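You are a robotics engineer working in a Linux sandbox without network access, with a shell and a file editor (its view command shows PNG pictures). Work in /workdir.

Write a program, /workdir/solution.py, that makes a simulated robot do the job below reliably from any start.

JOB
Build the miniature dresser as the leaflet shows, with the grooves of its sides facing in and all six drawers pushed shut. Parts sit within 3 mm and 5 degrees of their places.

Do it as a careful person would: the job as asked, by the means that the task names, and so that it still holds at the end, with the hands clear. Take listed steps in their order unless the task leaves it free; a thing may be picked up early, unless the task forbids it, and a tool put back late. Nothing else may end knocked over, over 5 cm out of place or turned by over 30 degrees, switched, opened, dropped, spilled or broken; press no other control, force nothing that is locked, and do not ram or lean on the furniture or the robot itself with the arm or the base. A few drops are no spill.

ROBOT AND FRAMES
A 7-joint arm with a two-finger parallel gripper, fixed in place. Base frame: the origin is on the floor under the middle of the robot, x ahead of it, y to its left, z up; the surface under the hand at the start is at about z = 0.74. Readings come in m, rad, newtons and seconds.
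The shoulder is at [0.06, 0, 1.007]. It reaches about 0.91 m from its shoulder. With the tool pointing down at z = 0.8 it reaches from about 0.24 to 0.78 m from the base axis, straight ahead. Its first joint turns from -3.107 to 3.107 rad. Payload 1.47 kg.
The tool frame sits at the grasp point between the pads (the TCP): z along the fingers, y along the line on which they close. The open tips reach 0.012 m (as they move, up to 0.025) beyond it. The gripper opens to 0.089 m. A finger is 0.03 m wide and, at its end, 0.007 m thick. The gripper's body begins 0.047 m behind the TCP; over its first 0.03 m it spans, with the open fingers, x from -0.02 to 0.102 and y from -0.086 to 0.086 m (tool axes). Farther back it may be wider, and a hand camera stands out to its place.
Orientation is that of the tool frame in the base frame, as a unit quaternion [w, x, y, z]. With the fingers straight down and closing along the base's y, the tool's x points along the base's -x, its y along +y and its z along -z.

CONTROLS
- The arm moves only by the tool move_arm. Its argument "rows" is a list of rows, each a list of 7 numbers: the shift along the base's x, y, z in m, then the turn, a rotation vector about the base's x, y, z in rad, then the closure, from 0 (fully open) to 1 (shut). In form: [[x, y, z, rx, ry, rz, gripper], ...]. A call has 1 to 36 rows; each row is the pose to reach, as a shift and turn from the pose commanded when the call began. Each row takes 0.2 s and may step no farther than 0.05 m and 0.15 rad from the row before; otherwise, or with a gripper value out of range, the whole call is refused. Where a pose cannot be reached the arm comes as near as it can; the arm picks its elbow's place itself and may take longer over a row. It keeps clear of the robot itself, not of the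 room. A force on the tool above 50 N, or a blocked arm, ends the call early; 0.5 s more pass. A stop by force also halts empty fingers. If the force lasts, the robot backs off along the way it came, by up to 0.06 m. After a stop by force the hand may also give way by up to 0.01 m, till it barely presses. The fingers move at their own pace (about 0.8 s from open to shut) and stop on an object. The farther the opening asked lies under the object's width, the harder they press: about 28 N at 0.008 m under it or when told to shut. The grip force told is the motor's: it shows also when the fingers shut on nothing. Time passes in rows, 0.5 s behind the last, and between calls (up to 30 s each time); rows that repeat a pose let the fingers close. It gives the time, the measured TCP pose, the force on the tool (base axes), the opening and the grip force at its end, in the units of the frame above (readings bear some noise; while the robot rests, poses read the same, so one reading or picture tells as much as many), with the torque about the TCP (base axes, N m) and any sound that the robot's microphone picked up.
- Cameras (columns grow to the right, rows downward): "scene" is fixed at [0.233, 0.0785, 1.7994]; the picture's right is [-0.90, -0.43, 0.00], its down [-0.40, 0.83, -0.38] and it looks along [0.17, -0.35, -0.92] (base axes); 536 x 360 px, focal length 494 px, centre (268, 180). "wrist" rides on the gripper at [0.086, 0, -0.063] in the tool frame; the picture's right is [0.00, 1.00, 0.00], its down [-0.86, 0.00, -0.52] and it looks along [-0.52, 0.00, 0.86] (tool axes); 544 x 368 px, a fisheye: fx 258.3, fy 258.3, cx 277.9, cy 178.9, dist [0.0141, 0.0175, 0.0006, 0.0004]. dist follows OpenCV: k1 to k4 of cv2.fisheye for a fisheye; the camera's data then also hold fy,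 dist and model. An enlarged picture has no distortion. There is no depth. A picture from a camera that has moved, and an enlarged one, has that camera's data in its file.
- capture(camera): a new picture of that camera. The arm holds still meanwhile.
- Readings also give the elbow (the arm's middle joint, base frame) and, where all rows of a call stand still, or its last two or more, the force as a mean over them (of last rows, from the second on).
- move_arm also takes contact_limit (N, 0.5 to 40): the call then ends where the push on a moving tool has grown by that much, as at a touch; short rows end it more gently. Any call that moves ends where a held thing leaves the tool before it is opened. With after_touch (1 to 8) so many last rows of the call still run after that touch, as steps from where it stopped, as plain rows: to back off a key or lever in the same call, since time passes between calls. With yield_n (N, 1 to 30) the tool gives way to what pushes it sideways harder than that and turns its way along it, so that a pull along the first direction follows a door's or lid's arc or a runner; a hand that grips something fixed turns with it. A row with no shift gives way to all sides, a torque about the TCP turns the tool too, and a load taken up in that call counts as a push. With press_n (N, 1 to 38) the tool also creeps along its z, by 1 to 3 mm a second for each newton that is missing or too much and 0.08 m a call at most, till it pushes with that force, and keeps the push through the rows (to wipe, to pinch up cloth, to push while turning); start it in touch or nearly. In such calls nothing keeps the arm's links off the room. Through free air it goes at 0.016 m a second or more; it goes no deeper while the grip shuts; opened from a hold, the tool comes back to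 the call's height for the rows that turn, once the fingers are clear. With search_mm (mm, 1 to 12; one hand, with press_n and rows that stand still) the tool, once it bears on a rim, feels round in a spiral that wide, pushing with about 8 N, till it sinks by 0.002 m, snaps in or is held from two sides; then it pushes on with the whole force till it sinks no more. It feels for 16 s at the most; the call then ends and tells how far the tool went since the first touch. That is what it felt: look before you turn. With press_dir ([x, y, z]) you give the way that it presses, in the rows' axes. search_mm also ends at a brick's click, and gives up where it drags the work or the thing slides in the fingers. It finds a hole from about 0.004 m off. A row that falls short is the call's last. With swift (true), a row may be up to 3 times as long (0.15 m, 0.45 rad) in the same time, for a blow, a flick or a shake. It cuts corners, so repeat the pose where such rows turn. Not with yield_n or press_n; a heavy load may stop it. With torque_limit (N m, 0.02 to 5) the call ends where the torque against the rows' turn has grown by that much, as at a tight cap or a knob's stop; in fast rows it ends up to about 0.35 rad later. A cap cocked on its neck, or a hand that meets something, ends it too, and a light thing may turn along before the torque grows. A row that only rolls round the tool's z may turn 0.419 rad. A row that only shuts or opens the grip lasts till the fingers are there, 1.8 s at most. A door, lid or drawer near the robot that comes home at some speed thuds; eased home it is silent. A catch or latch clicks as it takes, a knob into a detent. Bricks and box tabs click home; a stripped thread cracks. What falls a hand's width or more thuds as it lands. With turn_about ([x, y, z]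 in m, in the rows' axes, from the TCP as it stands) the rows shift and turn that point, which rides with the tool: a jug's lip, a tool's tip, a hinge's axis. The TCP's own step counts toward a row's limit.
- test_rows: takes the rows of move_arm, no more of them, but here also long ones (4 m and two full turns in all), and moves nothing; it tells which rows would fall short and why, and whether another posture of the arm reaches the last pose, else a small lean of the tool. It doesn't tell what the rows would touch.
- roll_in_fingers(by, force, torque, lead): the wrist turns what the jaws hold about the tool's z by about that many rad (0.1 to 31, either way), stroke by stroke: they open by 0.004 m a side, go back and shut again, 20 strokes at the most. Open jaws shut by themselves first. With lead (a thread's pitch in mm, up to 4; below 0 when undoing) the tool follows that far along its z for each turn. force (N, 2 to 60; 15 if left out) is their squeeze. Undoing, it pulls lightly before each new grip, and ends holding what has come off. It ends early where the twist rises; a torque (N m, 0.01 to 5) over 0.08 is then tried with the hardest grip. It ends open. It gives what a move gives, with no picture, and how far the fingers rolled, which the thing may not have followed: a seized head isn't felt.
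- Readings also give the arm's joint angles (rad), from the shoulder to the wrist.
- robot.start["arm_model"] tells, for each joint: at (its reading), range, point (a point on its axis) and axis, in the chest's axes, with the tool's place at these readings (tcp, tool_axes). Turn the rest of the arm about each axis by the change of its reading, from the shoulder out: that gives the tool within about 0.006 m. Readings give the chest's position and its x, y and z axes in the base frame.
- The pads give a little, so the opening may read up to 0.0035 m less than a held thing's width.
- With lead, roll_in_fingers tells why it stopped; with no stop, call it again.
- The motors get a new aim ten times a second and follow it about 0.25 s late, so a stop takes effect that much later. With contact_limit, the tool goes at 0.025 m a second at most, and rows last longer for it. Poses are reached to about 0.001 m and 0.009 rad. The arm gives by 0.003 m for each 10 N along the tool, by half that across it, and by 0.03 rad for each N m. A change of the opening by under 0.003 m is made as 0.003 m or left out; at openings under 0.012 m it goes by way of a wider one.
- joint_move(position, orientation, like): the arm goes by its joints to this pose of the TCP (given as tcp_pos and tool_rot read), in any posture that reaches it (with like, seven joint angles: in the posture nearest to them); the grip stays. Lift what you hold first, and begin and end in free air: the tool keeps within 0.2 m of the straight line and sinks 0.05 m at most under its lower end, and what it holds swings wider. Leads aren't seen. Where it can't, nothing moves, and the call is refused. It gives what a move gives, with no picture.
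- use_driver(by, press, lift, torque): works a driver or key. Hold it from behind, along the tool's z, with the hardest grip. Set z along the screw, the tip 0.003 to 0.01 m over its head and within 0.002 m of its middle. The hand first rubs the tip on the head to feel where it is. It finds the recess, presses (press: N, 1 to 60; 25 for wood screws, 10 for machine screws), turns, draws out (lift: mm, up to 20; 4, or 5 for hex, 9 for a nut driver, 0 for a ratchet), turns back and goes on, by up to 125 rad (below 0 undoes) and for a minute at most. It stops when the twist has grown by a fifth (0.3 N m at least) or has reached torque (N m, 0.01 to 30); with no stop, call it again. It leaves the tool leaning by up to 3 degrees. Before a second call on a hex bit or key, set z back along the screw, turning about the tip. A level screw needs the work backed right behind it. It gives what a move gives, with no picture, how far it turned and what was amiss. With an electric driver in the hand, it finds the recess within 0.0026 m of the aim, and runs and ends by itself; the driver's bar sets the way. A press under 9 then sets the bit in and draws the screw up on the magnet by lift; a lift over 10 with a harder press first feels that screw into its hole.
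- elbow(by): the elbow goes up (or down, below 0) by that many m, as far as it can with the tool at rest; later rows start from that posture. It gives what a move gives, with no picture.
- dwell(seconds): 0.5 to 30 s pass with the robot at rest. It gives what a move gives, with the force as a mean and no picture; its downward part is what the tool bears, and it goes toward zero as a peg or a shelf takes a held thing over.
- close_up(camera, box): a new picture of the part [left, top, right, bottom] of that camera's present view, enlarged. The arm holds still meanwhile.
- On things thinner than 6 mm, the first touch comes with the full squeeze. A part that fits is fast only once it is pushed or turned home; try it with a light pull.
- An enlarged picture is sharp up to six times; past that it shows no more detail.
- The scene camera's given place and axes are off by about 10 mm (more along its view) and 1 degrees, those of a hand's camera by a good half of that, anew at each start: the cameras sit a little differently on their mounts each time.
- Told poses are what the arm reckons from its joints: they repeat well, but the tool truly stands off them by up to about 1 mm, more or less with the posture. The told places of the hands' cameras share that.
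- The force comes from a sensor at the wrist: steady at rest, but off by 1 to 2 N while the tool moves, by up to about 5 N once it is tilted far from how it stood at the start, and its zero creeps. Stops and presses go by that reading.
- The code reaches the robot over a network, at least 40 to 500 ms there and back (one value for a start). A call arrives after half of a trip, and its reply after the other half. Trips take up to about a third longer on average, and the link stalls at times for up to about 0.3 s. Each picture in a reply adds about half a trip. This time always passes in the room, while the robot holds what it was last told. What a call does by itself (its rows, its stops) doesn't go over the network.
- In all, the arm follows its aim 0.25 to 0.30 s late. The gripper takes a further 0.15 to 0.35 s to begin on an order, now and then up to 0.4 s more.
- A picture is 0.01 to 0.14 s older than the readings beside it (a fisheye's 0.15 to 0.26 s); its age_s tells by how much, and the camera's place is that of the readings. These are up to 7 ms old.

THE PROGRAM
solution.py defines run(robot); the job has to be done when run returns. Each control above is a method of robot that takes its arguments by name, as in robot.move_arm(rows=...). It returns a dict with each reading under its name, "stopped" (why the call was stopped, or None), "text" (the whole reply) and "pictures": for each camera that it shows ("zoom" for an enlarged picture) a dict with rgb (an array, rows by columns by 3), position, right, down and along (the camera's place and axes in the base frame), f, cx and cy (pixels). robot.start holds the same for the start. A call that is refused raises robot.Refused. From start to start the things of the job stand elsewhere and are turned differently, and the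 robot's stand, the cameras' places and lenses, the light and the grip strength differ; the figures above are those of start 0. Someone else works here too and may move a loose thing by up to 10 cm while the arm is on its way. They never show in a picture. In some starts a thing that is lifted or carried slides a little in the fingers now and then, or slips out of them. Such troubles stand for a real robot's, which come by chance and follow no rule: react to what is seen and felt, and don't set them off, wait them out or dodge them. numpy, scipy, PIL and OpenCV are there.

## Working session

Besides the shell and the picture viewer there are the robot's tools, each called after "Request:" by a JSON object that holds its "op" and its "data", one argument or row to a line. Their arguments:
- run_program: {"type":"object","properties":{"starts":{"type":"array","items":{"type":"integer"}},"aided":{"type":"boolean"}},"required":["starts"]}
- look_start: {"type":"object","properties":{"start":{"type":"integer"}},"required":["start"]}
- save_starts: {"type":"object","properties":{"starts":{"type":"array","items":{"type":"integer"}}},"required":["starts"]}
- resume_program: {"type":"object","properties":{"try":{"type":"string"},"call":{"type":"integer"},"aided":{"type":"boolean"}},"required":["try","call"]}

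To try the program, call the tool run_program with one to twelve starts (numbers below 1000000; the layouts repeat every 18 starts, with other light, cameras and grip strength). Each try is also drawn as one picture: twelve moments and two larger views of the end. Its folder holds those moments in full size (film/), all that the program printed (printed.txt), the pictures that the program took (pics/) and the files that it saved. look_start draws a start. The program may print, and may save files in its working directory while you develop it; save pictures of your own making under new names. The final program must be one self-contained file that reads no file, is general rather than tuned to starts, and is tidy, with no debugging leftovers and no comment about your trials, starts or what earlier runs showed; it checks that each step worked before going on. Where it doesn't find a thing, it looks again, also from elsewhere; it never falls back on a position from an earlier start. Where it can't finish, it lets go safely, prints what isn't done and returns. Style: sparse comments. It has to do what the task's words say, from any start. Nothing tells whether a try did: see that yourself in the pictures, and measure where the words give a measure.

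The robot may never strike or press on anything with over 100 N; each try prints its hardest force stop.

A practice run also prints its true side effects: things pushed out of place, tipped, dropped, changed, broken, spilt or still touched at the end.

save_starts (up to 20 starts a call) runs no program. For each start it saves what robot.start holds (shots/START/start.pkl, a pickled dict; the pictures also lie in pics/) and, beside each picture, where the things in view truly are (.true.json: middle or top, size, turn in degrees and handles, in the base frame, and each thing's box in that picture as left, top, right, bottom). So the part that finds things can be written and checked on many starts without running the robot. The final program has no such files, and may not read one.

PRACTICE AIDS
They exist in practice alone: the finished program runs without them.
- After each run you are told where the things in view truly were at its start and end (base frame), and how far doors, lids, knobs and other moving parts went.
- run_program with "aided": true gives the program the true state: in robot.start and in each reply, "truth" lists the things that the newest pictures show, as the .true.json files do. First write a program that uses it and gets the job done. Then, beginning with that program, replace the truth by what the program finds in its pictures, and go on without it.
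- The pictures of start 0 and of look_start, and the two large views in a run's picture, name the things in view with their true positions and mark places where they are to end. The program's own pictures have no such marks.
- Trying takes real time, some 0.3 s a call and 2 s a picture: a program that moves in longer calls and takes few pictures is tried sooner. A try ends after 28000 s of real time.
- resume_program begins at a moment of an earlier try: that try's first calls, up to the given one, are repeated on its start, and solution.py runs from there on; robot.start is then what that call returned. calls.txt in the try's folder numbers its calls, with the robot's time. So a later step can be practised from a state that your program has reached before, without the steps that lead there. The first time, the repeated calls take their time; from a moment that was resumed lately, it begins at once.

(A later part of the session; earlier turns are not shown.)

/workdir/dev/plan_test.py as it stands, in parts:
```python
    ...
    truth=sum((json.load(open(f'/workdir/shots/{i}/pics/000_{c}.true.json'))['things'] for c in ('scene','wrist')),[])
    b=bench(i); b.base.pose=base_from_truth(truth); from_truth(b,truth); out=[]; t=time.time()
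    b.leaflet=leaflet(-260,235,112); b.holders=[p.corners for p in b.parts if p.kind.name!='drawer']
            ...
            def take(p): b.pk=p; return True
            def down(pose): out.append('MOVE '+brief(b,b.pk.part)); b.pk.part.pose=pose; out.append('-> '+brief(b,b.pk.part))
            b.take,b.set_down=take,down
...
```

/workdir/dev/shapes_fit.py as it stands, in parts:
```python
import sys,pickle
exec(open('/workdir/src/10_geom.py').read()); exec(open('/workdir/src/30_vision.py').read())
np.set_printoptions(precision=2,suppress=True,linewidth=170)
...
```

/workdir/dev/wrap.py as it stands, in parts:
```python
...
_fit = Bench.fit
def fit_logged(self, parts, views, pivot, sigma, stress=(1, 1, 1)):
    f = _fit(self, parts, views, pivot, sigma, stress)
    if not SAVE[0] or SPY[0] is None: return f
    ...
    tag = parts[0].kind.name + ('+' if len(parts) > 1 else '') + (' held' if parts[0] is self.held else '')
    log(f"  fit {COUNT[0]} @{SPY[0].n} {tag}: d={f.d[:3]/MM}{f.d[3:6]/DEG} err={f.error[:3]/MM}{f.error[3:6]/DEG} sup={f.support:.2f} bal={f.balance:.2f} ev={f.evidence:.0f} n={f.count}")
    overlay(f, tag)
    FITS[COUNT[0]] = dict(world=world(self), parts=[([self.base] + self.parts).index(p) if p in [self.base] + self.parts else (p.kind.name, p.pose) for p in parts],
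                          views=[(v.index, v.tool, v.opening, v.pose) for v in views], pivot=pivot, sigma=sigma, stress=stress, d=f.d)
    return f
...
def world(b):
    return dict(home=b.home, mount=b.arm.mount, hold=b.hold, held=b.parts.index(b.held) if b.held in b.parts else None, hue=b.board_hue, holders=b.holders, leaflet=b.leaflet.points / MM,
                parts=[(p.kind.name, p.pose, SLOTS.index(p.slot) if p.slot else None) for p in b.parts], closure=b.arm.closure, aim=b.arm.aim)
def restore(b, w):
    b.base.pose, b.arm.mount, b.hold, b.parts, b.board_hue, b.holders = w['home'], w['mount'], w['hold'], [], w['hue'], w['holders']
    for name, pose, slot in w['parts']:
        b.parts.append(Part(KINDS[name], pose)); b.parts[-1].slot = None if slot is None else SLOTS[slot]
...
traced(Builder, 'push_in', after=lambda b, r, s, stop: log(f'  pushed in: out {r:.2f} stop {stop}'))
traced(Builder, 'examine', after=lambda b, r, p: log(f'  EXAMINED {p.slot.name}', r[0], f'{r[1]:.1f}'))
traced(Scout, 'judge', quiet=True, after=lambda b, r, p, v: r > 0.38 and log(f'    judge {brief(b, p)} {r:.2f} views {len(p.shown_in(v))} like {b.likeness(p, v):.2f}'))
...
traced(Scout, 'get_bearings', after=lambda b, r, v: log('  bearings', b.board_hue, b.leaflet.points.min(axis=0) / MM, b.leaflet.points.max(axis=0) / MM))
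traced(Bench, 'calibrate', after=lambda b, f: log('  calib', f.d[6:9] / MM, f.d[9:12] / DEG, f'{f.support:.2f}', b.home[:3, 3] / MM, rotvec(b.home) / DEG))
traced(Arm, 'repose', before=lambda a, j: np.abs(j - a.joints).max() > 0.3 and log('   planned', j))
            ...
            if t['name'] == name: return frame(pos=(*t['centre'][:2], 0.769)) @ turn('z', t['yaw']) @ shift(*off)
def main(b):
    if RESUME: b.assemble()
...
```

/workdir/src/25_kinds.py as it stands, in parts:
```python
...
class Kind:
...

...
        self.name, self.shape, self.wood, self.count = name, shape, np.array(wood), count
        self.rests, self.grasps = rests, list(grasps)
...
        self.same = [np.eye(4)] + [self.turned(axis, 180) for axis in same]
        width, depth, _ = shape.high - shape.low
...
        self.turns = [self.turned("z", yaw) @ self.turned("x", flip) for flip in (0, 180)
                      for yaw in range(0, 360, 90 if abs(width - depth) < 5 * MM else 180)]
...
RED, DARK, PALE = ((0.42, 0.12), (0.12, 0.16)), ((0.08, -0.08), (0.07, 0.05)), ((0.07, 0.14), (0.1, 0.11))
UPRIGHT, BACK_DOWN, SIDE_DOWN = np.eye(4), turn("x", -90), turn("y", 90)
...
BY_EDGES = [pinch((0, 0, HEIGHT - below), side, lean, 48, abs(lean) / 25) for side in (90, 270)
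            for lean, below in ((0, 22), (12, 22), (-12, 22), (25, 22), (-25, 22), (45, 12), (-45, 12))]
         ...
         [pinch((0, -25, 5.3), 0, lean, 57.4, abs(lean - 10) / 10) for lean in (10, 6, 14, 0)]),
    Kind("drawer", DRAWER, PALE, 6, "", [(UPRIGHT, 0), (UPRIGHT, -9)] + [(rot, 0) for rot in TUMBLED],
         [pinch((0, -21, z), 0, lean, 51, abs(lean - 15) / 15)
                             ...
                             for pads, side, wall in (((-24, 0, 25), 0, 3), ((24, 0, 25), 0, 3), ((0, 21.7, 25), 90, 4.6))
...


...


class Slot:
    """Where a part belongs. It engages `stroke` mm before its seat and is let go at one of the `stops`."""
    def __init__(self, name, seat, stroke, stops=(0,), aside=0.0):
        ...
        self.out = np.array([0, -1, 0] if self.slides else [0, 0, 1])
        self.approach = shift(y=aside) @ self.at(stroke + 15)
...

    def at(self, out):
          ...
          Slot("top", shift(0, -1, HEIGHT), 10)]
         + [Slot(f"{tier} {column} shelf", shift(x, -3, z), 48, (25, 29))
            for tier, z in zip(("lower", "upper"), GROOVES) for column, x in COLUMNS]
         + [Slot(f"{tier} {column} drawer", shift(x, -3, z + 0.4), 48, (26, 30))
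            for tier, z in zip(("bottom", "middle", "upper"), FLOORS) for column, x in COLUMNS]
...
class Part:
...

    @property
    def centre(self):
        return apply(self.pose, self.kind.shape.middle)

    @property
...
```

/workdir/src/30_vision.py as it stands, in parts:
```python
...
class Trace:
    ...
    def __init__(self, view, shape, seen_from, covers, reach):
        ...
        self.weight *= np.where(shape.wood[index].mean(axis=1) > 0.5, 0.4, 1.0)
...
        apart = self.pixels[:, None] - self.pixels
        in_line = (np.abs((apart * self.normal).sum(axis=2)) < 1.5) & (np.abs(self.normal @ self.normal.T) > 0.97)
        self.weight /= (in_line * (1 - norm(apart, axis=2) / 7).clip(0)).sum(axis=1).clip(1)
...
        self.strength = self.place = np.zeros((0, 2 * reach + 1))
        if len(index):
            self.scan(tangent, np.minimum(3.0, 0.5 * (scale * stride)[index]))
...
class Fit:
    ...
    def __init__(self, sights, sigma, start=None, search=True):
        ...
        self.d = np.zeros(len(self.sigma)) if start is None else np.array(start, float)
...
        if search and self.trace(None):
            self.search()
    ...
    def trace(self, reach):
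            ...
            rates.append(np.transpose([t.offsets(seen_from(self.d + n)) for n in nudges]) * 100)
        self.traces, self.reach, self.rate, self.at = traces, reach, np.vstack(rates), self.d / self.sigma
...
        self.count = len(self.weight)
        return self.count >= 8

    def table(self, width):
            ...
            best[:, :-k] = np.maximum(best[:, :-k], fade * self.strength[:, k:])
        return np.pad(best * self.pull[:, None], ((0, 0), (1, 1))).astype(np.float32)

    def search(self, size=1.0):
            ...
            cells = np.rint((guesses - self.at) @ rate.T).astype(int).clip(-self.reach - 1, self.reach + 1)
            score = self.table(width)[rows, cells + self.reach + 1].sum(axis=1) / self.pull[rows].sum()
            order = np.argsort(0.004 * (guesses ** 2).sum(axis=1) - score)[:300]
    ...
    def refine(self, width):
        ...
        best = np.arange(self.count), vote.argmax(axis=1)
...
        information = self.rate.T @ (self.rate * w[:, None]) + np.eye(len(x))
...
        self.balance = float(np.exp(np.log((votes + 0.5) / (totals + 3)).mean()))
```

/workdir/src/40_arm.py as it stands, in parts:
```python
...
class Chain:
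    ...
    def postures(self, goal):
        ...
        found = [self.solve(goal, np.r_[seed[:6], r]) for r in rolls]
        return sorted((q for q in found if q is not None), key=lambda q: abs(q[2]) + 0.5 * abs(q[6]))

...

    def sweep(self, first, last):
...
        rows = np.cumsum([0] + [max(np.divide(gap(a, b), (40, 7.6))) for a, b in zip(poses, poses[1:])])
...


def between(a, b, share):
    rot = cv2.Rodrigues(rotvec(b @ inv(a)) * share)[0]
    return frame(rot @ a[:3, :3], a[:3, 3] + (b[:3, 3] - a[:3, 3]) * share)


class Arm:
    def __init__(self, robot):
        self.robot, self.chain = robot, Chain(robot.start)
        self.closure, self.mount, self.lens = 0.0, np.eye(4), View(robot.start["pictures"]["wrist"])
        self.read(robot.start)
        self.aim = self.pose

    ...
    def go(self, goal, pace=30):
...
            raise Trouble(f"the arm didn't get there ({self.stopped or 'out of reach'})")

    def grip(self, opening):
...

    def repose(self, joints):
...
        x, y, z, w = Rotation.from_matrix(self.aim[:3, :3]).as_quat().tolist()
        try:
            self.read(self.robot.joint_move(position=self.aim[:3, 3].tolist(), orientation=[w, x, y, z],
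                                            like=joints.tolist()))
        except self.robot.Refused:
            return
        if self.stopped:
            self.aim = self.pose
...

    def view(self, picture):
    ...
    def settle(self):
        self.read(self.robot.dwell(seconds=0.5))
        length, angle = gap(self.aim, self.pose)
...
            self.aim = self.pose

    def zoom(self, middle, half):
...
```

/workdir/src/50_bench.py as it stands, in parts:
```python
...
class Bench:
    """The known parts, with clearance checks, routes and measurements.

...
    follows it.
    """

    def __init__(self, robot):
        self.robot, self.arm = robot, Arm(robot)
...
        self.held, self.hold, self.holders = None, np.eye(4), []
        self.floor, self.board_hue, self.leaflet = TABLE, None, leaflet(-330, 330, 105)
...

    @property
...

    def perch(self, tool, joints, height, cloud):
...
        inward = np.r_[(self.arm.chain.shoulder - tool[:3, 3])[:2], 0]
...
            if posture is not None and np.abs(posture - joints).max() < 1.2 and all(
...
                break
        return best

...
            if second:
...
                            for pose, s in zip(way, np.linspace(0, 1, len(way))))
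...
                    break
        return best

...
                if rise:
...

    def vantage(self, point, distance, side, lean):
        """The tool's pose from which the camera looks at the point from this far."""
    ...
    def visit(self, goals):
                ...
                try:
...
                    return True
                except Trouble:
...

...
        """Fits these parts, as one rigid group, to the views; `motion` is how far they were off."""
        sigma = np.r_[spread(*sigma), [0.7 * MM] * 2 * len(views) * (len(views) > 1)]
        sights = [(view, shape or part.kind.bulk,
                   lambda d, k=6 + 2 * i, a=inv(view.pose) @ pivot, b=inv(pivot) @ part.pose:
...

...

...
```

```bash
cd /workdir && python3 - <<'EOF'
import re
def sub(path, old, new, count=1):
    s=open(path).read(); assert s.count(old)>=1, (path, old); 
    if count==1: assert s.count(old)==1, (path, old, s.count(old))
    open(path,'w').write(s.replace(old,new))

# ---- kinds
p='src/25_kinds.py'
sub(p,'''    def __init__(self, name, shape, wood, count=0, same="", rests=(), grasps=(), extra=None):
        self.name, self.shape, self.wood, self.count = name, shape, np.array(wood), count
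        self.rests, self.grasps = rests, list(grasps)
        self.bulk = Shape(shape.solids + extra, shape.holes) if extra else shape
        self.same = [np.eye(4)] + [self.turned(axis, 180) for axis in same]
        width, depth, _ = shape.high - shape.low
''','''    def __init__(self, name, shape, wood, count=0, same="", rests=(), grasps=(), knob=None):
        self.name, self.shape, self.wood, self.count = name, shape, np.array(wood), count
        self.rests, self.grasps = rests, list(grasps)
        self.bulk = Shape(shape.solids + knob, shape.holes) if knob else shape
        self.front = Shape(knob) if knob else shape
        self.same = [np.eye(4)] + [self.turned(axis, 180) for axis in same]
        width, depth, _ = shape.high - shape.low
        # The hand sees a thin part edge on, so only its short edges tell where it lies in its own plane.
        self.thin = depth < 6 * MM
        self.near = shape.stressed(0.1, 3, 0.1) if self.thin else self.bulk
''')
sub(p,'''UPRIGHT, BACK_DOWN, SIDE_DOWN = np.eye(4), turn("x", -90), turn("y", 90)
''','''UPRIGHT, BACK_DOWN, SIDE_DOWN = np.eye(4), turn("x", -90), turn("y", 90)
TUMBLED = [BACK_DOWN, SIDE_DOWN, turn("y", -90), turn("x", 180), turn("xy", (90, 20)), turn("xy", (90, -20))]
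''')
sub(p,'''[(UPRIGHT, 0), (UPRIGHT, -9), (BACK_DOWN, 0), (turn("x", 180), 0)],''','''[(UPRIGHT, 0), (UPRIGHT, -9)] + [(rot, 0) for rot in TUMBLED],''')
sub(p,'''for about in (0, 180) for lean in (0, 18, -18)]''','''for about in (0, 180) for lean in (0, 18, -18, 50, -50)]''')
sub(p,'48, (17, 23, 28))','48, (25, 29))')
sub(p,'48, (23, 29))','48, (26, 30))')
sub(p,'''        self.approach = shift(y=aside) @ self.at(stroke + 15)
''','''        self.approach = shift(y=aside) @ self.at(stroke + 15)
        self.nudges = [shift(b, 0, a) if self.slides else shift(a, b) for a, b in NUDGES]
''')
sub(p,'''class Slot:''','''# Offsets for one try after another: along the camera's line of sight, where doubt is greatest, and across it.
NUDGES = ((0, 0), (0, 0), (1.2, 0), (-1.2, 0), (0, 0.8), (0, -0.8), (2.4, 0), (-2.4, 0))


class Slot:''')

# ---- vision
p='src/30_vision.py'
sub(p,'''        self.weight *= shape.stress[self.group] * np.minimum(1, (shape.length * scale)[index] / 5)
''','''        self.weight *= np.minimum(1, (shape.length * scale)[index] / 5)
''')
sub(p,'''        self.strength = self.place = np.zeros((0, 2 * reach + 1))
''','''        self.pull = self.weight * shape.stress[self.group]
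        self.strength = self.place = np.zeros((0, 2 * reach + 1))
''')
sub(p,'''        self.support, self.balance, self.evidence, self.count, self.error = 0.0, 0.0, 0.0, 0, self.sigma
''','''        self.support = self.balance = self.evidence = 0.0
''')
sub(p,'''        self.traces, self.reach, self.rate, self.at = traces, reach, np.vstack(rates), self.d / self.sigma
        self.strength, self.place = np.vstack([t.strength for t in traces]), np.vstack([t.place for t in traces])
        self.weight, self.group = np.concatenate([t.weight for t in traces]), np.concatenate([t.group for t in traces])
        self.count = len(self.weight)
        return self.count >= 8
''','''        self.traces, self.reach, self.rate, self.at = traces, reach, np.vstack(rates), self.d / self.sigma
        self.strength, self.place, self.weight, self.pull, self.group = (
            np.concatenate(column) for column in zip(*((t.strength, t.place, t.weight, t.pull, t.group) for t in traces)))
        self.count = len(self.weight)
        return self.count >= 8
''')
sub(p,'best * self.weight[:, None]','best * self.pull[:, None]')
sub(p,'/ self.weight[rows].sum()','/ self.pull[rows].sum()')
sub(p,'''        self.miss, self.vote = miss[best], vote[best]
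        w = self.vote * self.weight / 2.0 ** 2
        information = self.rate.T @ (self.rate * w[:, None]) + np.eye(len(x))
        self.d = (x + np.linalg.solve(information, self.rate.T @ (w * self.miss) - x)) * self.sigma
        self.error = np.sqrt(np.diag(inv(information))) * self.sigma
        self.support = float(self.vote @ self.weight / self.weight.sum())
        self.evidence = float((self.vote - 0.4) @ self.weight)
        votes, totals = (np.bincount(self.group, w, 3) for w in (self.vote * self.weight, self.weight))
''','''        miss, vote = miss[best], vote[best]
        w = vote * self.pull / 2.0 ** 2
        information = self.rate.T @ (self.rate * w[:, None]) + np.eye(len(x))
        self.d = (x + np.linalg.solve(information, self.rate.T @ (w * miss) - x)) * self.sigma
        self.support = float(vote @ self.weight / self.weight.sum())
        self.evidence = float((np.sqrt(vote) - 0.4) @ self.weight)
        votes, totals = (np.bincount(self.group, w, 3) for w in (vote * self.weight, self.weight))
''')

# ---- arm
p='src/40_arm.py'
sub(p,'''        """A straight move through free air, made good once if the arm ends beside its aim."""
        for _ in range(2):
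            if not self.move((goal, pace)):
                raise Trouble(f"the arm didn't get there ({self.stopped or 'out of reach'})")
            length, angle = gap(self.aim, self.pose)
            if length < 1.3 and angle < 0.7:
                return
            self.aim = self.pose
''','''        """A straight move through free air, made good once if it falls short."""
        if not self.move((goal, pace)) and (self.stopped or not self.move((goal, pace))):
            raise Trouble(f"the arm didn't get there ({self.stopped or 'out of reach'})")
''')
sub(p,'''    def sweep(self, first, last):
        """The tool's poses on the direct way between two postures, a row apart at the most."""
        poses = [self.chain.forward(first + s * (last - first))[0] for s in np.linspace(0, 1, 21)]
        rows = np.cumsum([0] + [max(np.divide(gap(a, b), (40, 7.6))) for a, b in zip(poses, poses[1:])])
        shares = np.interp(np.linspace(0, rows[-1], int(rows[-1]) + 2), rows, np.linspace(0, 1, 21))
        return [self.chain.forward(first + s * (last - first))[0] for s in shares[1:-1]]

    def repose(self, joints):
        """Takes up the posture that was planned for the present pose, if the arm has strayed from it."""
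        if np.abs(joints - self.joints).max() > 0.3:
            x, y, z, w = Rotation.from_matrix(self.aim[:3, :3]).as_quat().tolist()
            try:
                self.read(self.robot.joint_move(position=self.aim[:3, 3].tolist(), orientation=[w, x, y, z],
                                                like=joints.tolist()))
            except self.robot.Refused:
                return
            if self.stopped:
                self.aim = self.pose
''','''    def repose(self, joints):
        """Takes up the posture nearest to these joints, with the tool's pose unchanged."""
        x, y, z, w = Rotation.from_matrix(self.aim[:3, :3]).as_quat().tolist()
        try:
            self.read(self.robot.joint_move(position=self.aim[:3, 3].tolist(), orientation=[w, x, y, z],
                                            like=joints.tolist()))
        except self.robot.Refused:
            return
        if self.stopped:
            self.aim = self.pose
            raise Trouble(f"the arm was stopped ({self.stopped})")
''')
sub(p,'''        return sorted((q for q in found if q is not None), key=lambda q: abs(q[2]) + 0.5 * abs(q[6]))
''','''        return sorted((q for q in found if q is not None), key=lambda q: abs(q[2]) + 0.5 * abs(q[6]))

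    def line(self, first, last, shares):
        """The tool's poses on the direct way between two postures."""
        return [self.forward(first + s * (last - first))[0] for s in shares]

    def sweep(self, first, last):
        """The poses between the ends of that way, a row apart at the most."""
        shares = np.linspace(0, 1, 21)
        poses = self.line(first, last, shares)
        rows = np.cumsum([0] + [max(np.divide(gap(a, b), (40, 7.6))) for a, b in zip(poses, poses[1:])])
        return self.line(first, last, np.interp(np.linspace(0, rows[-1], int(rows[-1]) + 2), rows, shares)[1:-1])
''')
sub(p,'''        self.read(self.robot.dwell(seconds=0.5))
''','''        self.read(self.robot.dwell(seconds=0.5))
        length, angle = gap(self.aim, self.pose)
        if length > 1.2 or angle > 0.7:
            self.aim = self.pose
''')

# ---- bench
p='src/50_bench.py'
sub(p,'''        self.base, self.parts = Part(KINDS["base"], np.eye(4)), []
''','''        self.home, self.base, self.parts = np.eye(4), Part(KINDS["base"], np.eye(4)), []
''')
sub(p,'''    """The known parts, with clearance checks, routes and measurements."""
''','''    """The known parts, with clearance checks, routes and measurements.

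    `home` is the dresser's frame as it was first found, and stays with the board. The base is loose, so `site`
    follows it.
    """
''')
sub(p,'''    @property
    def home(self):
        return self.base.pose
''','''    @property
    def site(self):
        return self.base.pose
''')
s=open(p).read()
a=s.index('    def perch('); b=s.index('    def vantage(')
s=s[:a]+'''    def perch(self, tool, joints, height, cloud):
        """A roomy pose at this height, over the given one or beside it, with a free way to it and its posture."""
        rise = max(0.0, self.home[2, 3] + height * MM - tool[2, 3])
        inward = np.r_[(self.arm.chain.shoulder - tool[:3, 3])[:2], 0]
        least, best, most = min(self.free(tool, cloud), 6) - 0.5, None, 0
        for pull in sorted({0, 30 * MM, 0.3 * rise, 0.6 * rise, rise, -0.4 * rise}, key=lambda p: (p < 0, p)):
            high = frame(pos=pull * inward / norm(inward) + [0, 0, rise]) @ tool
            room = self.free(high, cloud)
            posture = self.arm.chain.solve(high, joints) if room > most else None
            if posture is not None and np.abs(posture - joints).max() < 1.2 and all(
                    self.free(between(tool, high, s), cloud) > least for s in np.linspace(0.1, 0.9, 7)):
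                best, most = (high, posture), room + 3
            if most > 28:
                break
        return best

    def route(self, goal, joints, cloud):
        """The lowest roomy way between two perches, else the least tight: its share of the room wanted, its poses
        and its last posture."""
        arm, best = self.arm, (0, None, None)
        for height in (50, 80, 120, 160, 200, 230, 260, 300, 340, 380):
            first = self.perch(arm.aim, arm.joints, height, cloud)
            second = first and self.perch(goal, joints, height, cloud)
            if second:
                way = [first[0], *arm.chain.sweep(first[1], second[1]), second[0]]
                slack = min(self.free(pose, cloud) / (12 + 50 * s * (1 - s))
                            for pose, s in zip(way, np.linspace(0, 1, len(way))))
                best = max(best, (slack, way, second[1]), key=lambda r: r[0])
                if slack > 1:
                    break
        return best

    def repose(self, joints, cloud):
        """Takes up the planned posture if the arm has strayed from it, high enough for the hand's swing."""
        arm, low = self.arm, self.arm.aim
        swing = arm.chain.line(arm.joints, joints, np.linspace(0, 1, 9))
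        for rise in (0, 40, 80, 130) if np.abs(joints - arm.joints).max() > 0.3 else ():
            up = shift(z=rise)
            if min(self.free(up @ pose, cloud) for pose in swing) > 18 and arm.chain.solve(up @ low, joints) is not None:
                if rise:
                    arm.go(up @ low)
                arm.repose(joints)
                if rise:
                    arm.go(low)
                return

    def travel(self, goal, joints, least=0.45):
        """Rises as far as needed, swings over, and comes down to the goal."""
        arm, cloud = self.arm, self.cloud()
        if np.abs(joints - arm.joints).max() > 0.35 or any(
                self.free(between(arm.aim, goal, s), cloud) < 8 for s in np.linspace(0, 1, 8)):
            slack, way, posture = self.route(goal, joints, cloud)
            if slack < least:
                raise Trouble("there is no free way")
            if not arm.move((way[0], 30), *((pose, 48 if slack > 1 else 14) for pose in way)):
                raise Trouble(f"the arm was stopped on its way ({arm.stopped or 'out of reach'})")
            self.repose(posture, cloud)
        if not np.allclose(arm.aim, goal):
            arm.go(goal)

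'''+s[b:]
open(p,'w').write(s)
sub(p,'self.travel(goal, joints)\n','self.travel(goal, joints, 0.8)\n')
sub(p,'''    def fit(self, parts, views, pivot, sigma, stress=(1, 1, 1)):''','''    def fit(self, parts, views, pivot, sigma, shape=None):''')
sub(p,'part.kind.bulk.stressed(*stress),','shape or part.kind.bulk,')
sub(p,'''    def measure(self, part, views, sigma):
        """Fits one part, with its doubts given in the dresser's axes."""
        fit = self.fit([part], views, frame(self.home[:3, :3], part.centre), sigma)
''','''    def measure(self, part, views, sigma, shape=None):
        """Fits one part, with its doubts given in the dresser's axes."""
        fit = self.fit([part], views, frame(self.site[:3, :3], part.centre), sigma, shape)
''')
sub(p,'self.base.pose = level(between(self.home, fit.pose, 1 / len(views)))','self.home = self.base.pose = level(between(self.home, fit.pose, 1 / len(views)))')
sub(p,'''        self.base.pose, self.arm.mount = home @ twist(fit.d[:6]), twist(fit.d[6:12])
        return fit
''','''        self.home = self.base.pose = home @ twist(fit.d[:6])
        self.arm.mount = twist(fit.d[6:12])

    def follow(self, place):
        """Slides the dresser, with all that is fitted to it, over the board to this pose."""
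        moved = level(inv(self.site) @ place)
        moved[2, 3] = 0
        motion = self.site @ moved @ inv(self.site)
        for part in self.built:
            part.pose = motion @ part.pose

    def match(self, view, slot):
        """Fits the dresser's carcass, as far as it stood before this slot's turn, to a view."""
        parts = [p for p in self.built if not p.slot or not (p.slot.slides or p.slot is slot)]
        pivot = self.site @ slot.at(slot.stroke / 2)
        fit = self.fit(parts, [view], pivot, (1.5, 1.5, 0.5, 0.1, 0.1, 0.6))
        if fit.support < 0.62:
            wide = self.fit(parts, [view], pivot, (6, 6, 0.5, 0.1, 0.1, 3))
            fit = wide if wide.support > fit.support + 0.03 else fit
        fit.pose = fit.motion @ self.site
        return fit
''')

# ---- scout
p='src/60_scout.py'
sub(p,'''                self.base.pose = pose
''','''                self.home = self.base.pose = pose
''')
sub(p,'self.base.pose = level(best.pose)','self.home = self.base.pose = level(best.pose)')
sub(p,'Template(kind.shape, *rest)','Template(kind.bulk, *rest)')
sub(p,'''    def survey(self, spots):''','''    def find_dresser(self, slot):
        """Looks for the dresser round its last place, in case it has been pushed away."""
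        if not self.overlook(self.base.centre, 380):
            return
        view, was = self.arm.look_at(self.base.corners, 120), self.site
        topped = any(p.kind.name == "top" for p in self.built)
        template = Template(TOP, UPRIGHT, HEIGHT - BOARD) if topped else Template(BASE, UPRIGHT)
        fits = []
        for pose in [was] + [pose for _, pose in Chart([view], was, ((-130, 130), (-130, 130))).find(template, 3)]:
            self.follow(pose if pose[:3, 0] @ was[:3, 0] > 0 else pose @ turn("z", 180))
            fits.append(self.match(view, slot))
        best = max(fits, key=lambda f: f.support)
        self.follow(best.pose if best.support > 0.5 else was)

    def survey(self, spots):''')
s=open(p).read()
a=s.index('    def review(')
s=s[:a]+'''    def review(self, count, centre=None):
        """Looks round a place, then everywhere, until it is known where so many parts lie."""
        self.floor, rounds = ABOVE_ALL, list(self.STATIONS)
        if centre is not None:
            x, y, _ = apply(inv(self.home), centre) / MM
            rounds.insert(0, [(x - 65, y + 40), (x + 65, y + 40), (x, y - 70)])
            rounds = [np.clip(spots + self.dice.normal(0, 12, np.shape(spots)), (-440, -210), (480, 50))
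                      for spots in rounds]
        for spots in rounds:
            views = self.survey(spots)
            if not views:
                continue
            if self.board_hue is None:
                self.get_bearings(views)
            for part in self.loose:
                if part.shown_in(views, 0.95) and self.judge(part, views) < 0.45:
                    self.parts.remove(part)
            low, high = np.clip([np.min(spots, axis=0) - 150, np.max(spots, axis=0) + 150], (-560, -270), (580, 150))
            self.search(views, list(zip(low, high)))
            if len(self.parts) >= count:
                break
        self.floor = TABLE


'''
open(p,'w').write(s)
sub('src/50_bench.py','''        self.floor, self.board_hue, self.leaflet = TABLE, None, leaflet(-330, 330, 105)
''','''        self.floor, self.board_hue, self.leaflet = TABLE, None, leaflet(-330, 330, 105)
        self.failed, self.dice = [], np.random.default_rng(0)
''')

# ---- plan
p='src/65_plan.py'
sub(p,'self.home @ slot.approach @ grasp.pose','self.site @ slot.approach @ grasp.pose')
sub(p,'self.home @ slot.at(stop) @ grasp.pose','self.site @ slot.at(stop) @ grasp.pose')
sub(p,'inv(self.home @ pose) @ p.pose','inv(self.site @ pose) @ p.pose')
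sub(p,'resting(part.kind.shape, rot)','resting(part.kind.bulk, rot)')
sub(p,'''                yield Pick(part, pose, grasp, room, grasp.cost + tight(clear) + 2 * self.hidden(part, eye))
''','''                failures = sum(gap(tool, other)[0] < 8 and gap(tool, other)[1] < 4 for other in self.failed)
                yield Pick(part, pose, grasp, room, grasp.cost + tight(clear) + 2 * self.hidden(part, eye) + 2 * failures)
''')
EOF
cat > src/70_job.py <<'EOF'
# ---------------------------------------------------------------- the job

class Builder(Planner):
    """Takes the parts and fits them. `place` is the dresser's pose as the last picture had it, which cancels the
    errors of the arm and the camera."""

    def __init__(self, robot):
        super().__init__(robot)
        self.pick, self.lost, self.place, self.done = None, None, self.site, set()

    # ------------------------------------------------------------ taking and setting down

    def sight(self, part):
        """Measures a loose part from close by. False if it lies otherwise than was thought."""
        view, was, kind = self.arm.look_at(part.corners, 11), part.pose, part.kind
        fit = self.measure(part, [view], (1.5, 3, 0.6, 2, 0.3, 3) if kind.thin else (3, 3, 1.5, 2, 2, 3), kind.near)
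        part.pose = fit.pose
        if fit.support < 0.45 or self.likeness(part, [view]) < 0.25:
            part.pose = was
            raise Trouble(f"the {kind.name} isn't where it was")
        if kind.name in ("side", "drawer") and not self.identify(part, [view], 8):
            return False
        part.pose = fit.pose
        return np.abs(part.corners - apply(was, kind.bulk.corners)).max() < 6 * MM

    def take(self, pick):
        """Picks a part up. False if it has to be planned anew."""
        arm, part, width = self.arm, pick.part, pick.grasp.width
        self.pick, part.pose = pick, pick.pose
        self.travel(pick.tool @ shift(z=-STANDOFF), pick.joints)
        arm.grip(width + 2 * pick.room)
        if not self.sight(part):
            return False
        pick.pose, pick.tool = part.pose, part.pose @ pick.grasp.pose
        if arm.move((pick.tool @ shift(z=-45), 10), (pick.tool, 5), touch=6):
            arm.grip(max(0.0, width - 9))
            if self.gripping():
                self.held, self.hold = part, inv(arm.pose) @ part.pose
                arm.go(shift(z=25) @ arm.aim, 5)
                self.check_hold(10)
                return True
            arm.grip(width + 2 * pick.room)
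        arm.go(pick.tool @ shift(z=-STANDOFF), 8)
        raise Trouble(f"the fingers didn't get hold of the {part.kind.name}")

    def gripping(self):
        return abs(self.arm.opening - self.pick.grasp.width) < 2.4

    def check_hold(self, margin):
        """Measures how the held part sits in the fingers, and gives the picture."""
        part, kind = self.held, self.held.kind
        view = self.arm.look_at(apply(self.arm.pose @ self.hold, kind.shape.corners), margin)
        part.pose, pads = view.tool @ self.hold, view.tool @ shift(z=12)
        fit = self.fit([part], [view], pads, (1, 0.4, 2, 0.6, 1, 1) if kind.thin else (2, 0.4, 2, 0.6, 3, 1), kind.near)
        if fit.support < 0.62 and not kind.thin:
            slid = self.fit([part], [view], pads, (7, 0.5, 7, 1, 10, 1.5))
            fit = slid if slid.support > fit.support + 0.05 else fit
        if fit.support < 0.4 or not self.gripping():
            raise Trouble(f"the {kind.name} isn't seen in the fingers")
        part.pose = fit.motion @ part.pose
        self.hold = inv(view.tool) @ part.pose
        return view

    def let_go(self, way=None):
        """Opens the fingers and draws back, along the tool or by this shift."""
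        arm, part, self.held = self.arm, self.held, None
        part.pose = arm.pose @ self.hold
        arm.grip(self.pick.grasp.width + 8)
        arm.go(arm.aim @ shift(z=-STANDOFF) if way is None else way @ arm.aim, 8)

    def set_down(self, pose, seed=None):
        tool = pose @ inv(self.hold)
        way = self.strain([shift(z=25) @ tool, tool])
        if not way and seed is None:
            raise Trouble("the place is out of reach")
        self.travel(shift(z=25) @ tool, way.joints if way else seed)
        self.check_hold(10)
        tool = pose @ inv(self.hold)
        self.arm.move((shift(z=15) @ tool, 4), (shift(z=5) @ tool, 4), (shift(z=-1.5) @ tool, 1), touch=4)
        self.let_go()

    def make_room(self, slot):
        """Moves a part to a free place, to take it better or to get it out of the way."""
        wanted = [p for p in self.loose if p.kind is slot.kind]
        centres = [p.centre for p in wanted] + [(self.site @ slot.approach)[:3, 3]]
        blockers = self.blockers(slot)

        def rank(part):
            return 0.05 * part.moves - (part in blockers) + min(norm(part.centre - c) for c in centres)

        for part in sorted((p for p in self.loose if wanted and p.kind in HANDLES and rank(p) < 0.2), key=rank):
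            if found := self.plan_move(slot, part):
                if self.take(found[0]):
                    part.moves += 1
                    self.set_down(found[1])
                return
        raise Trouble(f"no {slot.kind.name} can be brought to its place")

    # ------------------------------------------------------------ fitting

    def locate(self, view, slot):
        """Takes the dresser's pose from a view. False if the view doesn't show it."""
        fit = self.match(view, slot)
        if fit.support > 0.45:
            self.place = fit.pose
            self.follow(fit.pose)
        return fit.support > 0.45

    def tool_for(self, pose):
        return self.place @ pose @ inv(self.hold)

    def outward(self, slot, distance):
        return shift(*(self.site[:3, :3] @ slot.out * distance))

    def gauge(self, slot):
        """Looks at the held part and the dresser, and gives how far each corner stands from its seat (mm)."""
        if not self.locate(self.check_hold(20), slot):
            raise Trouble("the dresser isn't where it was")
        corners = slot.kind.shape.corners
        return (apply(inv(self.place) @ self.held.pose, corners) - apply(slot.seat, corners)) @ slot.out / MM

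    def line_up(self, slot):
        for _ in range(4):
            self.gauge(slot)
            goal = self.tool_for(slot.at(slot.stroke + 2.5))
            length, angle = gap(self.arm.pose, goal)
            self.arm.move((goal, 3), touch=6)
            if length < 2.5 and angle < 1.2:
                return

    def feed(self, slot, nudge, *legs):
        self.arm.move(*((self.tool_for(nudge @ slot.at(out)), pace) for out, pace in legs), touch=6)
        return self.gauge(slot)

    def push_in(self, slot, stop):
        """Lines the held part up and feeds it in, backing out for another try where it catches."""
        for nudge in slot.nudges:
            self.line_up(slot)
            if slot.slides:
                out = self.feed(slot, nudge, (slot.stroke + 1.5, 1), (slot.stroke - 7, 1))
                if out.mean() < slot.stroke - 3.5:
                    out = self.feed(slot, nudge, (stop, 2))
            else:
                out = self.feed(slot, nudge, (slot.stroke + 1.5, 1), (slot.stroke - 5, 1), (2, 2.5), (-1.5, 1))
            if out.max() < (stop + 9 if slot.slides else slot.stroke - 5):
                return out.mean()
            self.arm.go(self.outward(slot, slot.stroke + 4 - out.min()) @ self.arm.aim, 2.5)
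        raise Trouble("it doesn't go in")

    def shut(self, slot, out):
        """Pushes a shelf or drawer home with the fingertips, one each side of the knob."""
        arm, opening = self.arm, 22
        height, overlap = (9, 0) if slot.kind.name == "drawer" else (-1, 3)
        for lean in (18, 15, 24):
            tips = shift(0, -24, height) @ DOWN @ turn("y", -lean) @ shift(15, 0, overlap - tip(opening))
            ready, near, flush, home = (self.place @ slot.at(d) @ tips for d in (out + 18, out + 3, min(out, 3), -0.3))
            if way := self.strain([ready, home]):
                arm.grip(opening)
                self.travel(ready, way.joints)
                arm.move((near, 5), (flush, 2.5), (home, 1), touch=9)
                arm.go(shift(z=30) @ self.outward(slot, 28) @ arm.aim, 10)
                arm.grip(72)
                return
        raise Trouble("the fingers can't reach it to push it shut")

    def spot(self, part, view):
        """The pose of a fitted part in the dresser's frame, if the view shows it in or before its place."""
        slot, kind, was = part.slot, part.kind, part.pose
        if slot.slides:
            guesses = [(0, kind.front, (0.4, 4, 0.25, 0.3, 0.3, 0.5))]
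            guesses += [(out, kind.bulk, (0.6, 5, 0.8, 2, 0.5, 1.5)) for out in (12, 24, 36)]
        else:
            guesses = [(0, kind.bulk, (1, 1.5, 1.5, 1.5, 1, 1)), (slot.stroke / 2, kind.bulk, (3, 3, 5, 3, 3, 2))]
        for out, shape, sigma in guesses:
            part.pose = self.place @ slot.at(out)
            fit = self.measure(part, [view], sigma, shape)
            part.pose = was
            if fit.support > (0.6 if out else 0.48):
                return inv(self.place) @ fit.pose
        return None

    def examine(self, part):
        """How far a fitted part stands out of its place (mm), and whether it sits well. Doubt gets a second look."""
        slot, pose, middle = part.slot, None, part.kind.shape.middle
        for sides in (None, (0, 20, -20), (-35, 35, -60, 60)):
            if sides and not self.visit(self.vantage(part.centre, 230, side, 12) for side in sides):
                continue
            view = self.arm.look_at(apply(self.site @ slot.seat, part.kind.bulk.corners), 22)
            seen = self.spot(part, view) if self.locate(view, slot) else None
            if seen is not None:
                offset, angle = (apply(seen, middle) - apply(slot.seat, middle)) / MM, gap(seen, slot.seat)[1]
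                sits = norm(offset) < 2.5 and angle < 4
                part.pose = self.site @ (slot.seat if sits and angle < 0.8 else seen)
                if sits or slot.slides or pose is not None:
                    return offset @ slot.out, sits
                pose = seen
        if pose is not None:
            return offset @ slot.out, sits
        self.lost = part
        raise Trouble("it isn't seen in its place")

    def confirm(self, part):
        """Checks a fitted part. One that slides is pushed again if need be; any other is then taken anew."""
        slot = part.slot
        self.done.discard(slot)
        out, sits = self.examine(part)
        for _ in range(2):
            if slot.slides and out > 1.5:
                self.shut(slot, out)
                out, sits = self.examine(part)
        if not sits:
            part.slot = slot if slot.slides else None
            raise Trouble("it doesn't sit in its place")
        self.done.add(slot)

    def install(self, slot):
        part = self.held
        way = self.way_in(slot, part, Grasp(inv(self.hold), self.pick.grasp.width), -1)
        if not way:
            raise Trouble("it can't be fitted as it is held")
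        self.place = self.site
        self.travel(self.tool_for(slot.approach), way.joints)
        out = self.push_in(slot, way.stop)
        part.slot = slot
        self.let_go(self.outward(slot, 38) if slot.slides else None)
        if slot.slides:
            self.shut(slot, out)
        part.pose = self.site @ slot.seat

    # ------------------------------------------------------------ the steps

    def step(self, slot):
        """Does the next thing that this slot needs."""
        if fitted := [p for p in self.parts if p.slot is slot]:
            self.confirm(fitted[0])
        elif pick := self.plan(slot, [p for p in self.loose if p.kind is slot.kind]):
            if self.take(pick):
                self.install(slot)
        else:
            self.make_room(slot)

    def recover(self, slot):
        """Puts back what is still held, and looks again where things may have changed."""
        pick, centre = self.pick, self.arm.pose[:3, 3]
        if self.held and self.gripping():
            self.failed.append(pick.tool)
            self.set_down(pick.pose, pick.joints)
            centre = pick.part.centre
        elif pick and not self.held:
            self.failed.append(pick.tool)
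        lost, self.held, self.lost, self.pick = self.held or self.lost, None, None, None
        count = len(self.parts) + (not any(p.kind is slot.kind and p.slot in (None, slot) for p in self.parts))
        if lost:
            self.parts.remove(lost)
        self.review(count, centre)
        self.find_dresser(slot)
        if lost and lost.kind is slot.kind and self.lacking(slot.kind) and len(self.parts) < count:
            lost.slot, lost.pose = slot, self.site @ slot.seat
            self.parts.append(lost)

    def fill(self, slot):
        self.pick, self.failed, setbacks, troubled = None, [], 0, False
        for _ in range(20):
            try:
                if troubled:
                    self.recover(slot)
                troubled = False
                self.step(slot)
            except (Trouble, self.robot.Refused) as trouble:
                print(f"{slot.name}: {trouble}")
                setbacks, troubled = setbacks + 1, True
            if slot in self.done or setbacks > 6:
                break
        if slot not in self.done:
            raise Trouble(f"the {slot.name} couldn't be fitted")

    def prepare(self):
        for last in (False, False, True):
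            try:
                self.find_base()
                self.calibrate()
                break
            except Trouble:
                if last:
                    raise
        self.review(len(SLOTS))
        self.holders = [p.corners for p in self.parts if p.kind.name != "drawer"]

    def assemble(self):
        """Fills the slots in the leaflet's order, then checks the drawers once more from the front."""
        for slot in SLOTS:
            if slot not in self.done:
                self.fill(slot)
        self.visit(self.vantage(apply(self.site, np.array([0, -27, 45]) * MM), 220, side, 12) for side in (0, 20, -20))
        for slot in SLOTS:
            if slot.kind.name == "drawer":
                self.fill(slot)

    def withdraw(self):
        """Sets down what is still held, and takes the hand well clear."""
        if self.held and self.gripping():
            try:
                self.set_down(self.pick.pose, self.pick.joints)
            except Trouble:
                if self.held:
                    self.arm.move((shift(z=-350) @ self.arm.aim, 5), touch=4)
                    self.let_go()
        self.held = None
        self.overlook(self.base.centre, 380)


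def run(robot):
    builder = Builder(robot)
    for task in (lambda: (builder.prepare(), builder.assemble()), builder.withdraw):
        try:
            task()
        except (Trouble, robot.Refused) as trouble:
            print(f"Stopped: {trouble}.")
    undone = [slot.name for slot in SLOTS if slot not in builder.done]
    print(f"Not done: {', '.join(undone)}." if undone else "The dresser is built and its drawers are shut.")
EOF
./mk.sh
```

```text
1686 solution.py
```

```bash
cd /workdir && cat > tmp/sub.py <<'EOF'
def sub(path, old, new):
    s=open(path).read(); assert s.count(old)==1, (path, old, s.count(old))
    open(path,'w').write(s.replace(old,new))
EOF
python3 - <<'EOF'
from tmp.sub import sub
p='src/70_job.py'
sub(p,'''    def check_hold(self, margin):''','''    def check_hold(self, margin, need=0.4):''')
sub(p,'''        if fit.support < 0.4 or not self.gripping():
            raise Trouble(f"the {kind.name} isn't seen in the fingers")
        part.pose = fit.motion @ part.pose
        self.hold = inv(view.tool) @ part.pose
''','''        if fit.support < need or not self.gripping():
            raise Trouble(f"the {kind.name} isn't seen in the fingers")
        if fit.support > 0.4:
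            part.pose = fit.motion @ part.pose
            self.hold = inv(view.tool) @ part.pose
''')
sub(p,'''        self.check_hold(10)
        tool = pose @ inv(self.hold)
''','''        self.check_hold(10, need=0)
        tool = pose @ inv(self.hold)
''')
p='dev/wrap.py'
sub(p,'''def fit_logged(self, parts, views, pivot, sigma, stress=(1, 1, 1)):
    f = _fit(self, parts, views, pivot, sigma, stress)''','''def fit_logged(self, parts, views, pivot, sigma, shape=None):
    f = _fit(self, parts, views, pivot, sigma, shape)''')
sub(p,''' err={f.error[:3]/MM}{f.error[3:6]/DEG}''','')
sub(p,'''sigma=sigma, stress=stress, d=f.d)''','''sigma=sigma, shape=next((n for n in ('bulk', 'near', 'front') if shape is getattr(parts[0].kind, n)), None), d=f.d)''')
sub(p,'''dict(home=b.home, mount''','''dict(home=b.home, site=b.site, done=[SLOTS.index(s) for s in b.done], mount''')
sub(p,'''    b.base.pose, b.arm.mount, b.hold, b.parts, b.board_hue, b.holders = w['home'], w['mount'], w['hold'], [], w['hue'], w['holders']
''','''    b.home, b.arm.mount, b.hold, b.parts, b.board_hue, b.holders = w['home'], w['mount'], w['hold'], [], w['hue'], w['holders']
    b.place = b.base.pose = w.get('site', w['home'])
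    b.done = {SLOTS[k] for k in w.get('done', [s for _, _, s in w['parts'] if s is not None])}
''')
sub(p,'''after=lambda b, r, p: log(f'  EXAMINED {p.slot.name}', r[0], f'{r[1]:.1f}'))''','''after=lambda b, r, p: log(f'  EXAMINED {p.slot.name} out {r[0]:.1f} {r[1]} site', (inv(b.home) @ b.site)[:2, 3] / MM, f'{rotvec(inv(b.home) @ b.site)[2] / DEG:.1f}'))
traced(Builder, 'gauge', after=lambda b, r, s: log(f'  gauge {r.min():.1f} {r.max():.1f}'))
traced(Bench, 'route', after=lambda b, r, *a: log(f'  route slack {r[0]:.2f} z {(r[1][0][2, 3] - b.home[2, 3]) / MM if r[1] else 0:.0f}'))''')
sub(p,'''after=lambda b, f: log('  calib', f.d[6:9] / MM, f.d[9:12] / DEG, f'{f.support:.2f}', b.home''','''after=lambda b, f: log('  calib', b.arm.mount[:3, 3] / MM, rotvec(b.arm.mount) / DEG, b.home''')
s=open(p).read(); a=s.index('def main(b):')
s=s[:a]+'''_run = run
def run(robot):
    spy = SPY[0] = Spy(robot)
    if RESUME:
        spy.start = {**spy.start, **spy.dwell(seconds=0.5)}; spy.start['pictures'] = spy.capture(camera='wrist')['pictures']
        Builder.prepare = lambda b: restore(b, pickle.loads(RESUME))
    if 'main' in globals(): Builder.assemble = main
    try: _run(spy)
    except Exception: print(traceback.format_exc()[-700:])
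    print('t', spy.clock); dump()
_withdraw = Builder.withdraw
def withdraw(b):
    print('drift', (inv(b.home) @ b.site)[:2, 3] / MM, f'{rotvec(inv(b.home) @ b.site)[2] / DEG:.1f}'); _withdraw(b)
Builder.withdraw = withdraw
'''
open(p,'w').write(s)
sub('dev/plan_test.py','b.base.pose=base_from_truth(truth)','b.home=b.base.pose=base_from_truth(truth)')
sub('dev/plan_test.py','def down(pose)','def down(pose, seed=None)')
EOF
./mk.sh dev/wrap.py && cat > tmp/k10.py <<'EOF'
from dev.load import *
# held back: stressed vs plain, out-of-plane agreement and support
for run in sorted(glob.glob('runs/014_*')):
    ks=[int(l.split()[1]) for l in open(run+'/log.txt') if 'back held' in l][:3]
    k0=[int(l.split()[1]) for l in open(run+'/log.txt') if ' back: d=' in l][0]
    b,parts,vs,F=case(run[5:],k0); p=parts[0]
    f=b.measure(p,vs,(3,3,1.5,2,2,3)); g=b.measure(p,vs,(1.5,3,0.6,2,0.3,3),p.kind.near)
    print(run[-2:],'sight',f.d[:3]/MM,f.d[3:6]/DEG,f'{f.support:.2f}','|',g.d[:3]/MM,g.d[3:6]/DEG,f'{g.support:.2f}')
    for k in ks[:2]:
        b,parts,vs,F=case(run[5:],k); p=parts[0]
        f=b.fit([p],vs,F['pivot'],(2,0.4,2,0.6,3,1)); g=b.fit([p],vs,F['pivot'],(1,0.4,2,0.6,1,1),p.kind.near)
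        print('   held',f.d[:3]/MM,f.d[3:6]/DEG,f'{f.support:.2f}','|',g.d[:3]/MM,g.d[3:6]/DEG,f'{g.support:.2f}')
EOF
python3 tmp/k10.py; python3 dev/plan_test.py 0 4 8 13
```

```text
1813 solution.py
 36 sight [ 0.21 -0.55 -0.18] [ 0.95  0.21 -0.01] 0.65 | [ 0.28 -0.58 -0.06] [ 0.91  0.09 -0.01] 0.65
    held [-0.84  0.34 -0.44] [-0.3   1.22  0.14] 0.40 | [ 0.04  0.1  -0.13] [-0.06  0.27  0.19] 0.26
    held [-0.84  0.34 -0.44] [-0.3   1.22  0.14] 0.40 | [ 0.04  0.1  -0.13] [-0.06  0.27  0.19] 0.26
 40 sight [-0.   -0.09 -0.35] [ 2.01 -0.36  0.02] 0.66 | [ 0.24 -0.83 -0.24] [ 1.13 -0.03  0.06] 0.73
    held [-0.46  0.3  -0.61] [-0.62  0.53 -0.1 ] 0.65 | [0.04 0.12 0.75] [-0.11  0.18  0.12] 0.48
    held [-0.2   0.05  0.04] [0.17 0.02 0.07] 0.71 | [-0.29  0.02  0.04] [0.07 0.04 0.05] 0.69
 44 sight [-0.09 -0.8   0.06] [0.92 0.24 0.36] 0.63 | [-0.1  -0.83  0.04] [0.88 0.12 0.36] 0.62
    held [-0.49 -0.05 -1.67] [-0.01 -0.64  0.25] 0.50 | [-0.18  0.   -0.91] [-0.01  0.5   0.17] 0.52
    held [-0.49 -0.05 -1.67] [-0.01 -0.64  0.25] 0.50 | [-0.18  0.   -0.91] [-0.01  0.5   0.17] 0.52
 46 sight [ 0.18 -0.83 -0.44] [ 1.71 -0.43 -0.02] 0.78 | [ 0.63 -0.85 -0.25] [1.68 0.03 0.01] 0.78
    held [-0.55 -0.31 -0.46] [ 0.04  0.31 -0.11] 0.68 | [-0.36 -0.13 -1.11] [ 0.01  0.26 -0.31] 0.61
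    held [ 0.28  0.   -0.09] [ 0.02 -0.02  0.25] 0.73 | [0.07 0.02 0.08] [-0.01  0.08  0.13] 0.72
 49 sight [ 0.12 -0.78 -0.16] [1.39 0.14 0.02] 0.71 | [ 0.19 -0.8  -0.05] [1.35 0.06 0.01] 0.71
    held [ 0.8  -0.54 -0.03] [ 0.06  0.69 -0.25] 0.56 | [ 0.27 -0.23  1.08] [ 0.03 -0.53 -0.51] 0.38
    held [ 0.8  -0.54 -0.03] [ 0.06  0.69 -0.25] 0.56 | [ 0.27 -0.23  1.08] [ 0.03 -0.53 -0.51] 0.38
 51 sight [-0.03 -1.01  0.02] [ 0.65 -0.07  0.12] 0.58 | [-0.05 -1.99  0.04] [ 0.69  0.01 -1.1 ] 0.41
    held [ 0.01 -0.03 -0.17] [-0.07  0.21 -0.43] 0.60 | [ 0.37 -0.08  1.03] [-0.06 -0.41 -0.25] 0.56
    held [ 0.01 -0.03 -0.17] [-0.07  0.21 -0.43] 0.60 | [ 0.37 -0.08  1.03] [-0.06 -0.41 -0.25] 0.56
 0 16 si0.0 si0.0 di0.0 ba0.0 to0.8 sh0.5 MOVE drawer[ 300. -235.   -9.][  -0.   -0. -175.] -> drawer[150.  -9.  -7.][  0.   0. 180.] MOVE drawer[407. -71.  -7.][ 0.  0. 50.] -> drawer[342. -48.  -7.][ 0.  0. 60.] MOVE drawer[234. -54.  -7.][  0.   0. -15.] -> drawer[240. -46.  -7.][ 0.  0. -0.] NONE sh0.5 sh1.5 dr0.2 dr0.9 dr0.3 dr1.2 dr0.5 dr1.8 ra0.2 152s
 drawer[ 215. -157.    4.][ 0.  0. -0.] radius 0.3544812211443647 robot at [  56.94 -474.6   238.1 ]
 34 [(array([ 0.,  0., -1.]), np.float64(0.0), True, True), (array([ 0. ,  0.3, -0.9]), np.float64(0.4), True, True), (array([ 0. , -0.3, -0.9]), np.float64(0.4), True, True), (array([ 0. ,  0.7, -0.7]), np.float64(1.0), True, True), (array([ 0. , -0.7, -0.7]), np.float64(1.0), True, True), (array([-0.7,  0. , -0.7]), np.float64(2.4), True, True), (array([ 0.7, -0. , -0.7]), np.float64(1.0), True, True), (array([ 0.,  0., -1.]), np.float64(0.0), True, True), (array([-0. , -0.3, -0.9]), np.float64(0.4), True, True), (array([ 0. ,  0.3, -0.9]), np.float64(0.4), True, True), (array([-0. , -0.7, -0.7]), np.float64(2.4), True, True), (array([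 0. ,  0.7, -0.7]), np.float64(1.0), True, True), (array([ 0.7, -0. , -0.7]), np.float64(2.4), True, True), (array([-0.7,  0. , -0.7]), np.float64(1.0), True, True), (array([ 0.,  0., -1.]), np.float64(1.1), True, True), (array([ 0. ,  0.3, -1. ]), np.float64(2.0), True, True), (array([ 0. , -0.3, -1. ]), np.float64(1.8), True, True), (array([ 0.,  0., -1.]), np.float64(1.1), True, True), (array([-0. , -0.3, -1. ]), np.float64(1.8), True, True), (array([ 0. ,  0.3, -1. ]), np.float64(2.0), True, True), (array([ 0.,  0., -1.]), np.float64(1.1), True, True), (array([ 0. ,  0.3, -1. ]), np.float64(2.0), True, True), (array([ 0. , -0.3, -1. ]), np.float64(1.8), True, True), (array([ 0.,  0., -1.]), np.float64(1.1), True, True), (array([-0. , -0.3, -1. ]), np.float64(1.8), True, True), (array([ 0. ,  0.3, -1. ]), np.float64(2.0), True, True), (array([ 0.,  0., -1.]), np.float64(1.0), True, True), (array([-0.3,  0. , -1. ]), np.float64(1.4), True, True), (array([ 0.3, -0. , -1. ]), np.float64(1.4), True, True), (array([-0.8,  0. , -0.6]), np.float64(3.9), True, True), (array([ 0.,  0., -1.]), np.float64(1.0), True, True), (array([ 0.3, -0. , -1. ]), np.float64(1.4), True, True), (array([-0.3,  0. , -1. ]), np.float64(1.4), True, True), (array([ 0.8, -0. , -0.6]), np.float64(3.9), True, True)]
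 [array([210, -20]), array([285, -50]), array([165,  10]), array([345, -50]), array([165, -50]), array([255,  10])]
 4 16 si0.0 si0.0 di0.0 ba0.0 to0.8 sh0.5 sh0.9 sh0.5 sh1.0 dr0.5 dr0.8 dr1.1 dr1.7 MOVE drawer[256.  80.  -7.][  0.   0. 167.] -> drawer[283.  37.  -7.][  0.   0. 150.] dr0.4 MOVE drawer[ 135. -234.  -10.][ 0.  0. 55.] -> drawer[358.  -8.  -7.][  0.   0. 150.] dr0.7 ra0.2 9s
 8 16 si0.0 si0.0 di0.0 ba1.3 to0.8 sh0.5 sh0.8 sh0.6 sh0.9 dr0.3 dr0.6 dr0.4 MOVE drawer[-130.   62.   -7.][  -0.   -0. -176.] -> drawer[ -12. -172.   -7.][  -0.   -0. -120.] dr0.6 MOVE drawer[417.  59.  -7.][ 0.  0. 88.] -> drawer[ -12. -172.   -7.][  -0.   -0. -120.] dr0.3 MOVE drawer[123. -70.  -7.][  -0.   -0. -161.] -> drawer[ -12. -172.   -7.][  -0.   -0. -120.] dr0.7 ra0.2 15s
 13 16 si0.0 si0.0 di0.0 ba0.0 to0.9 sh0.8 sh1.3 sh0.8 sh1.4 dr0.7 dr1.3 dr0.7 dr1.4 dr1.5 dr2.1 ra0.2 8s
```

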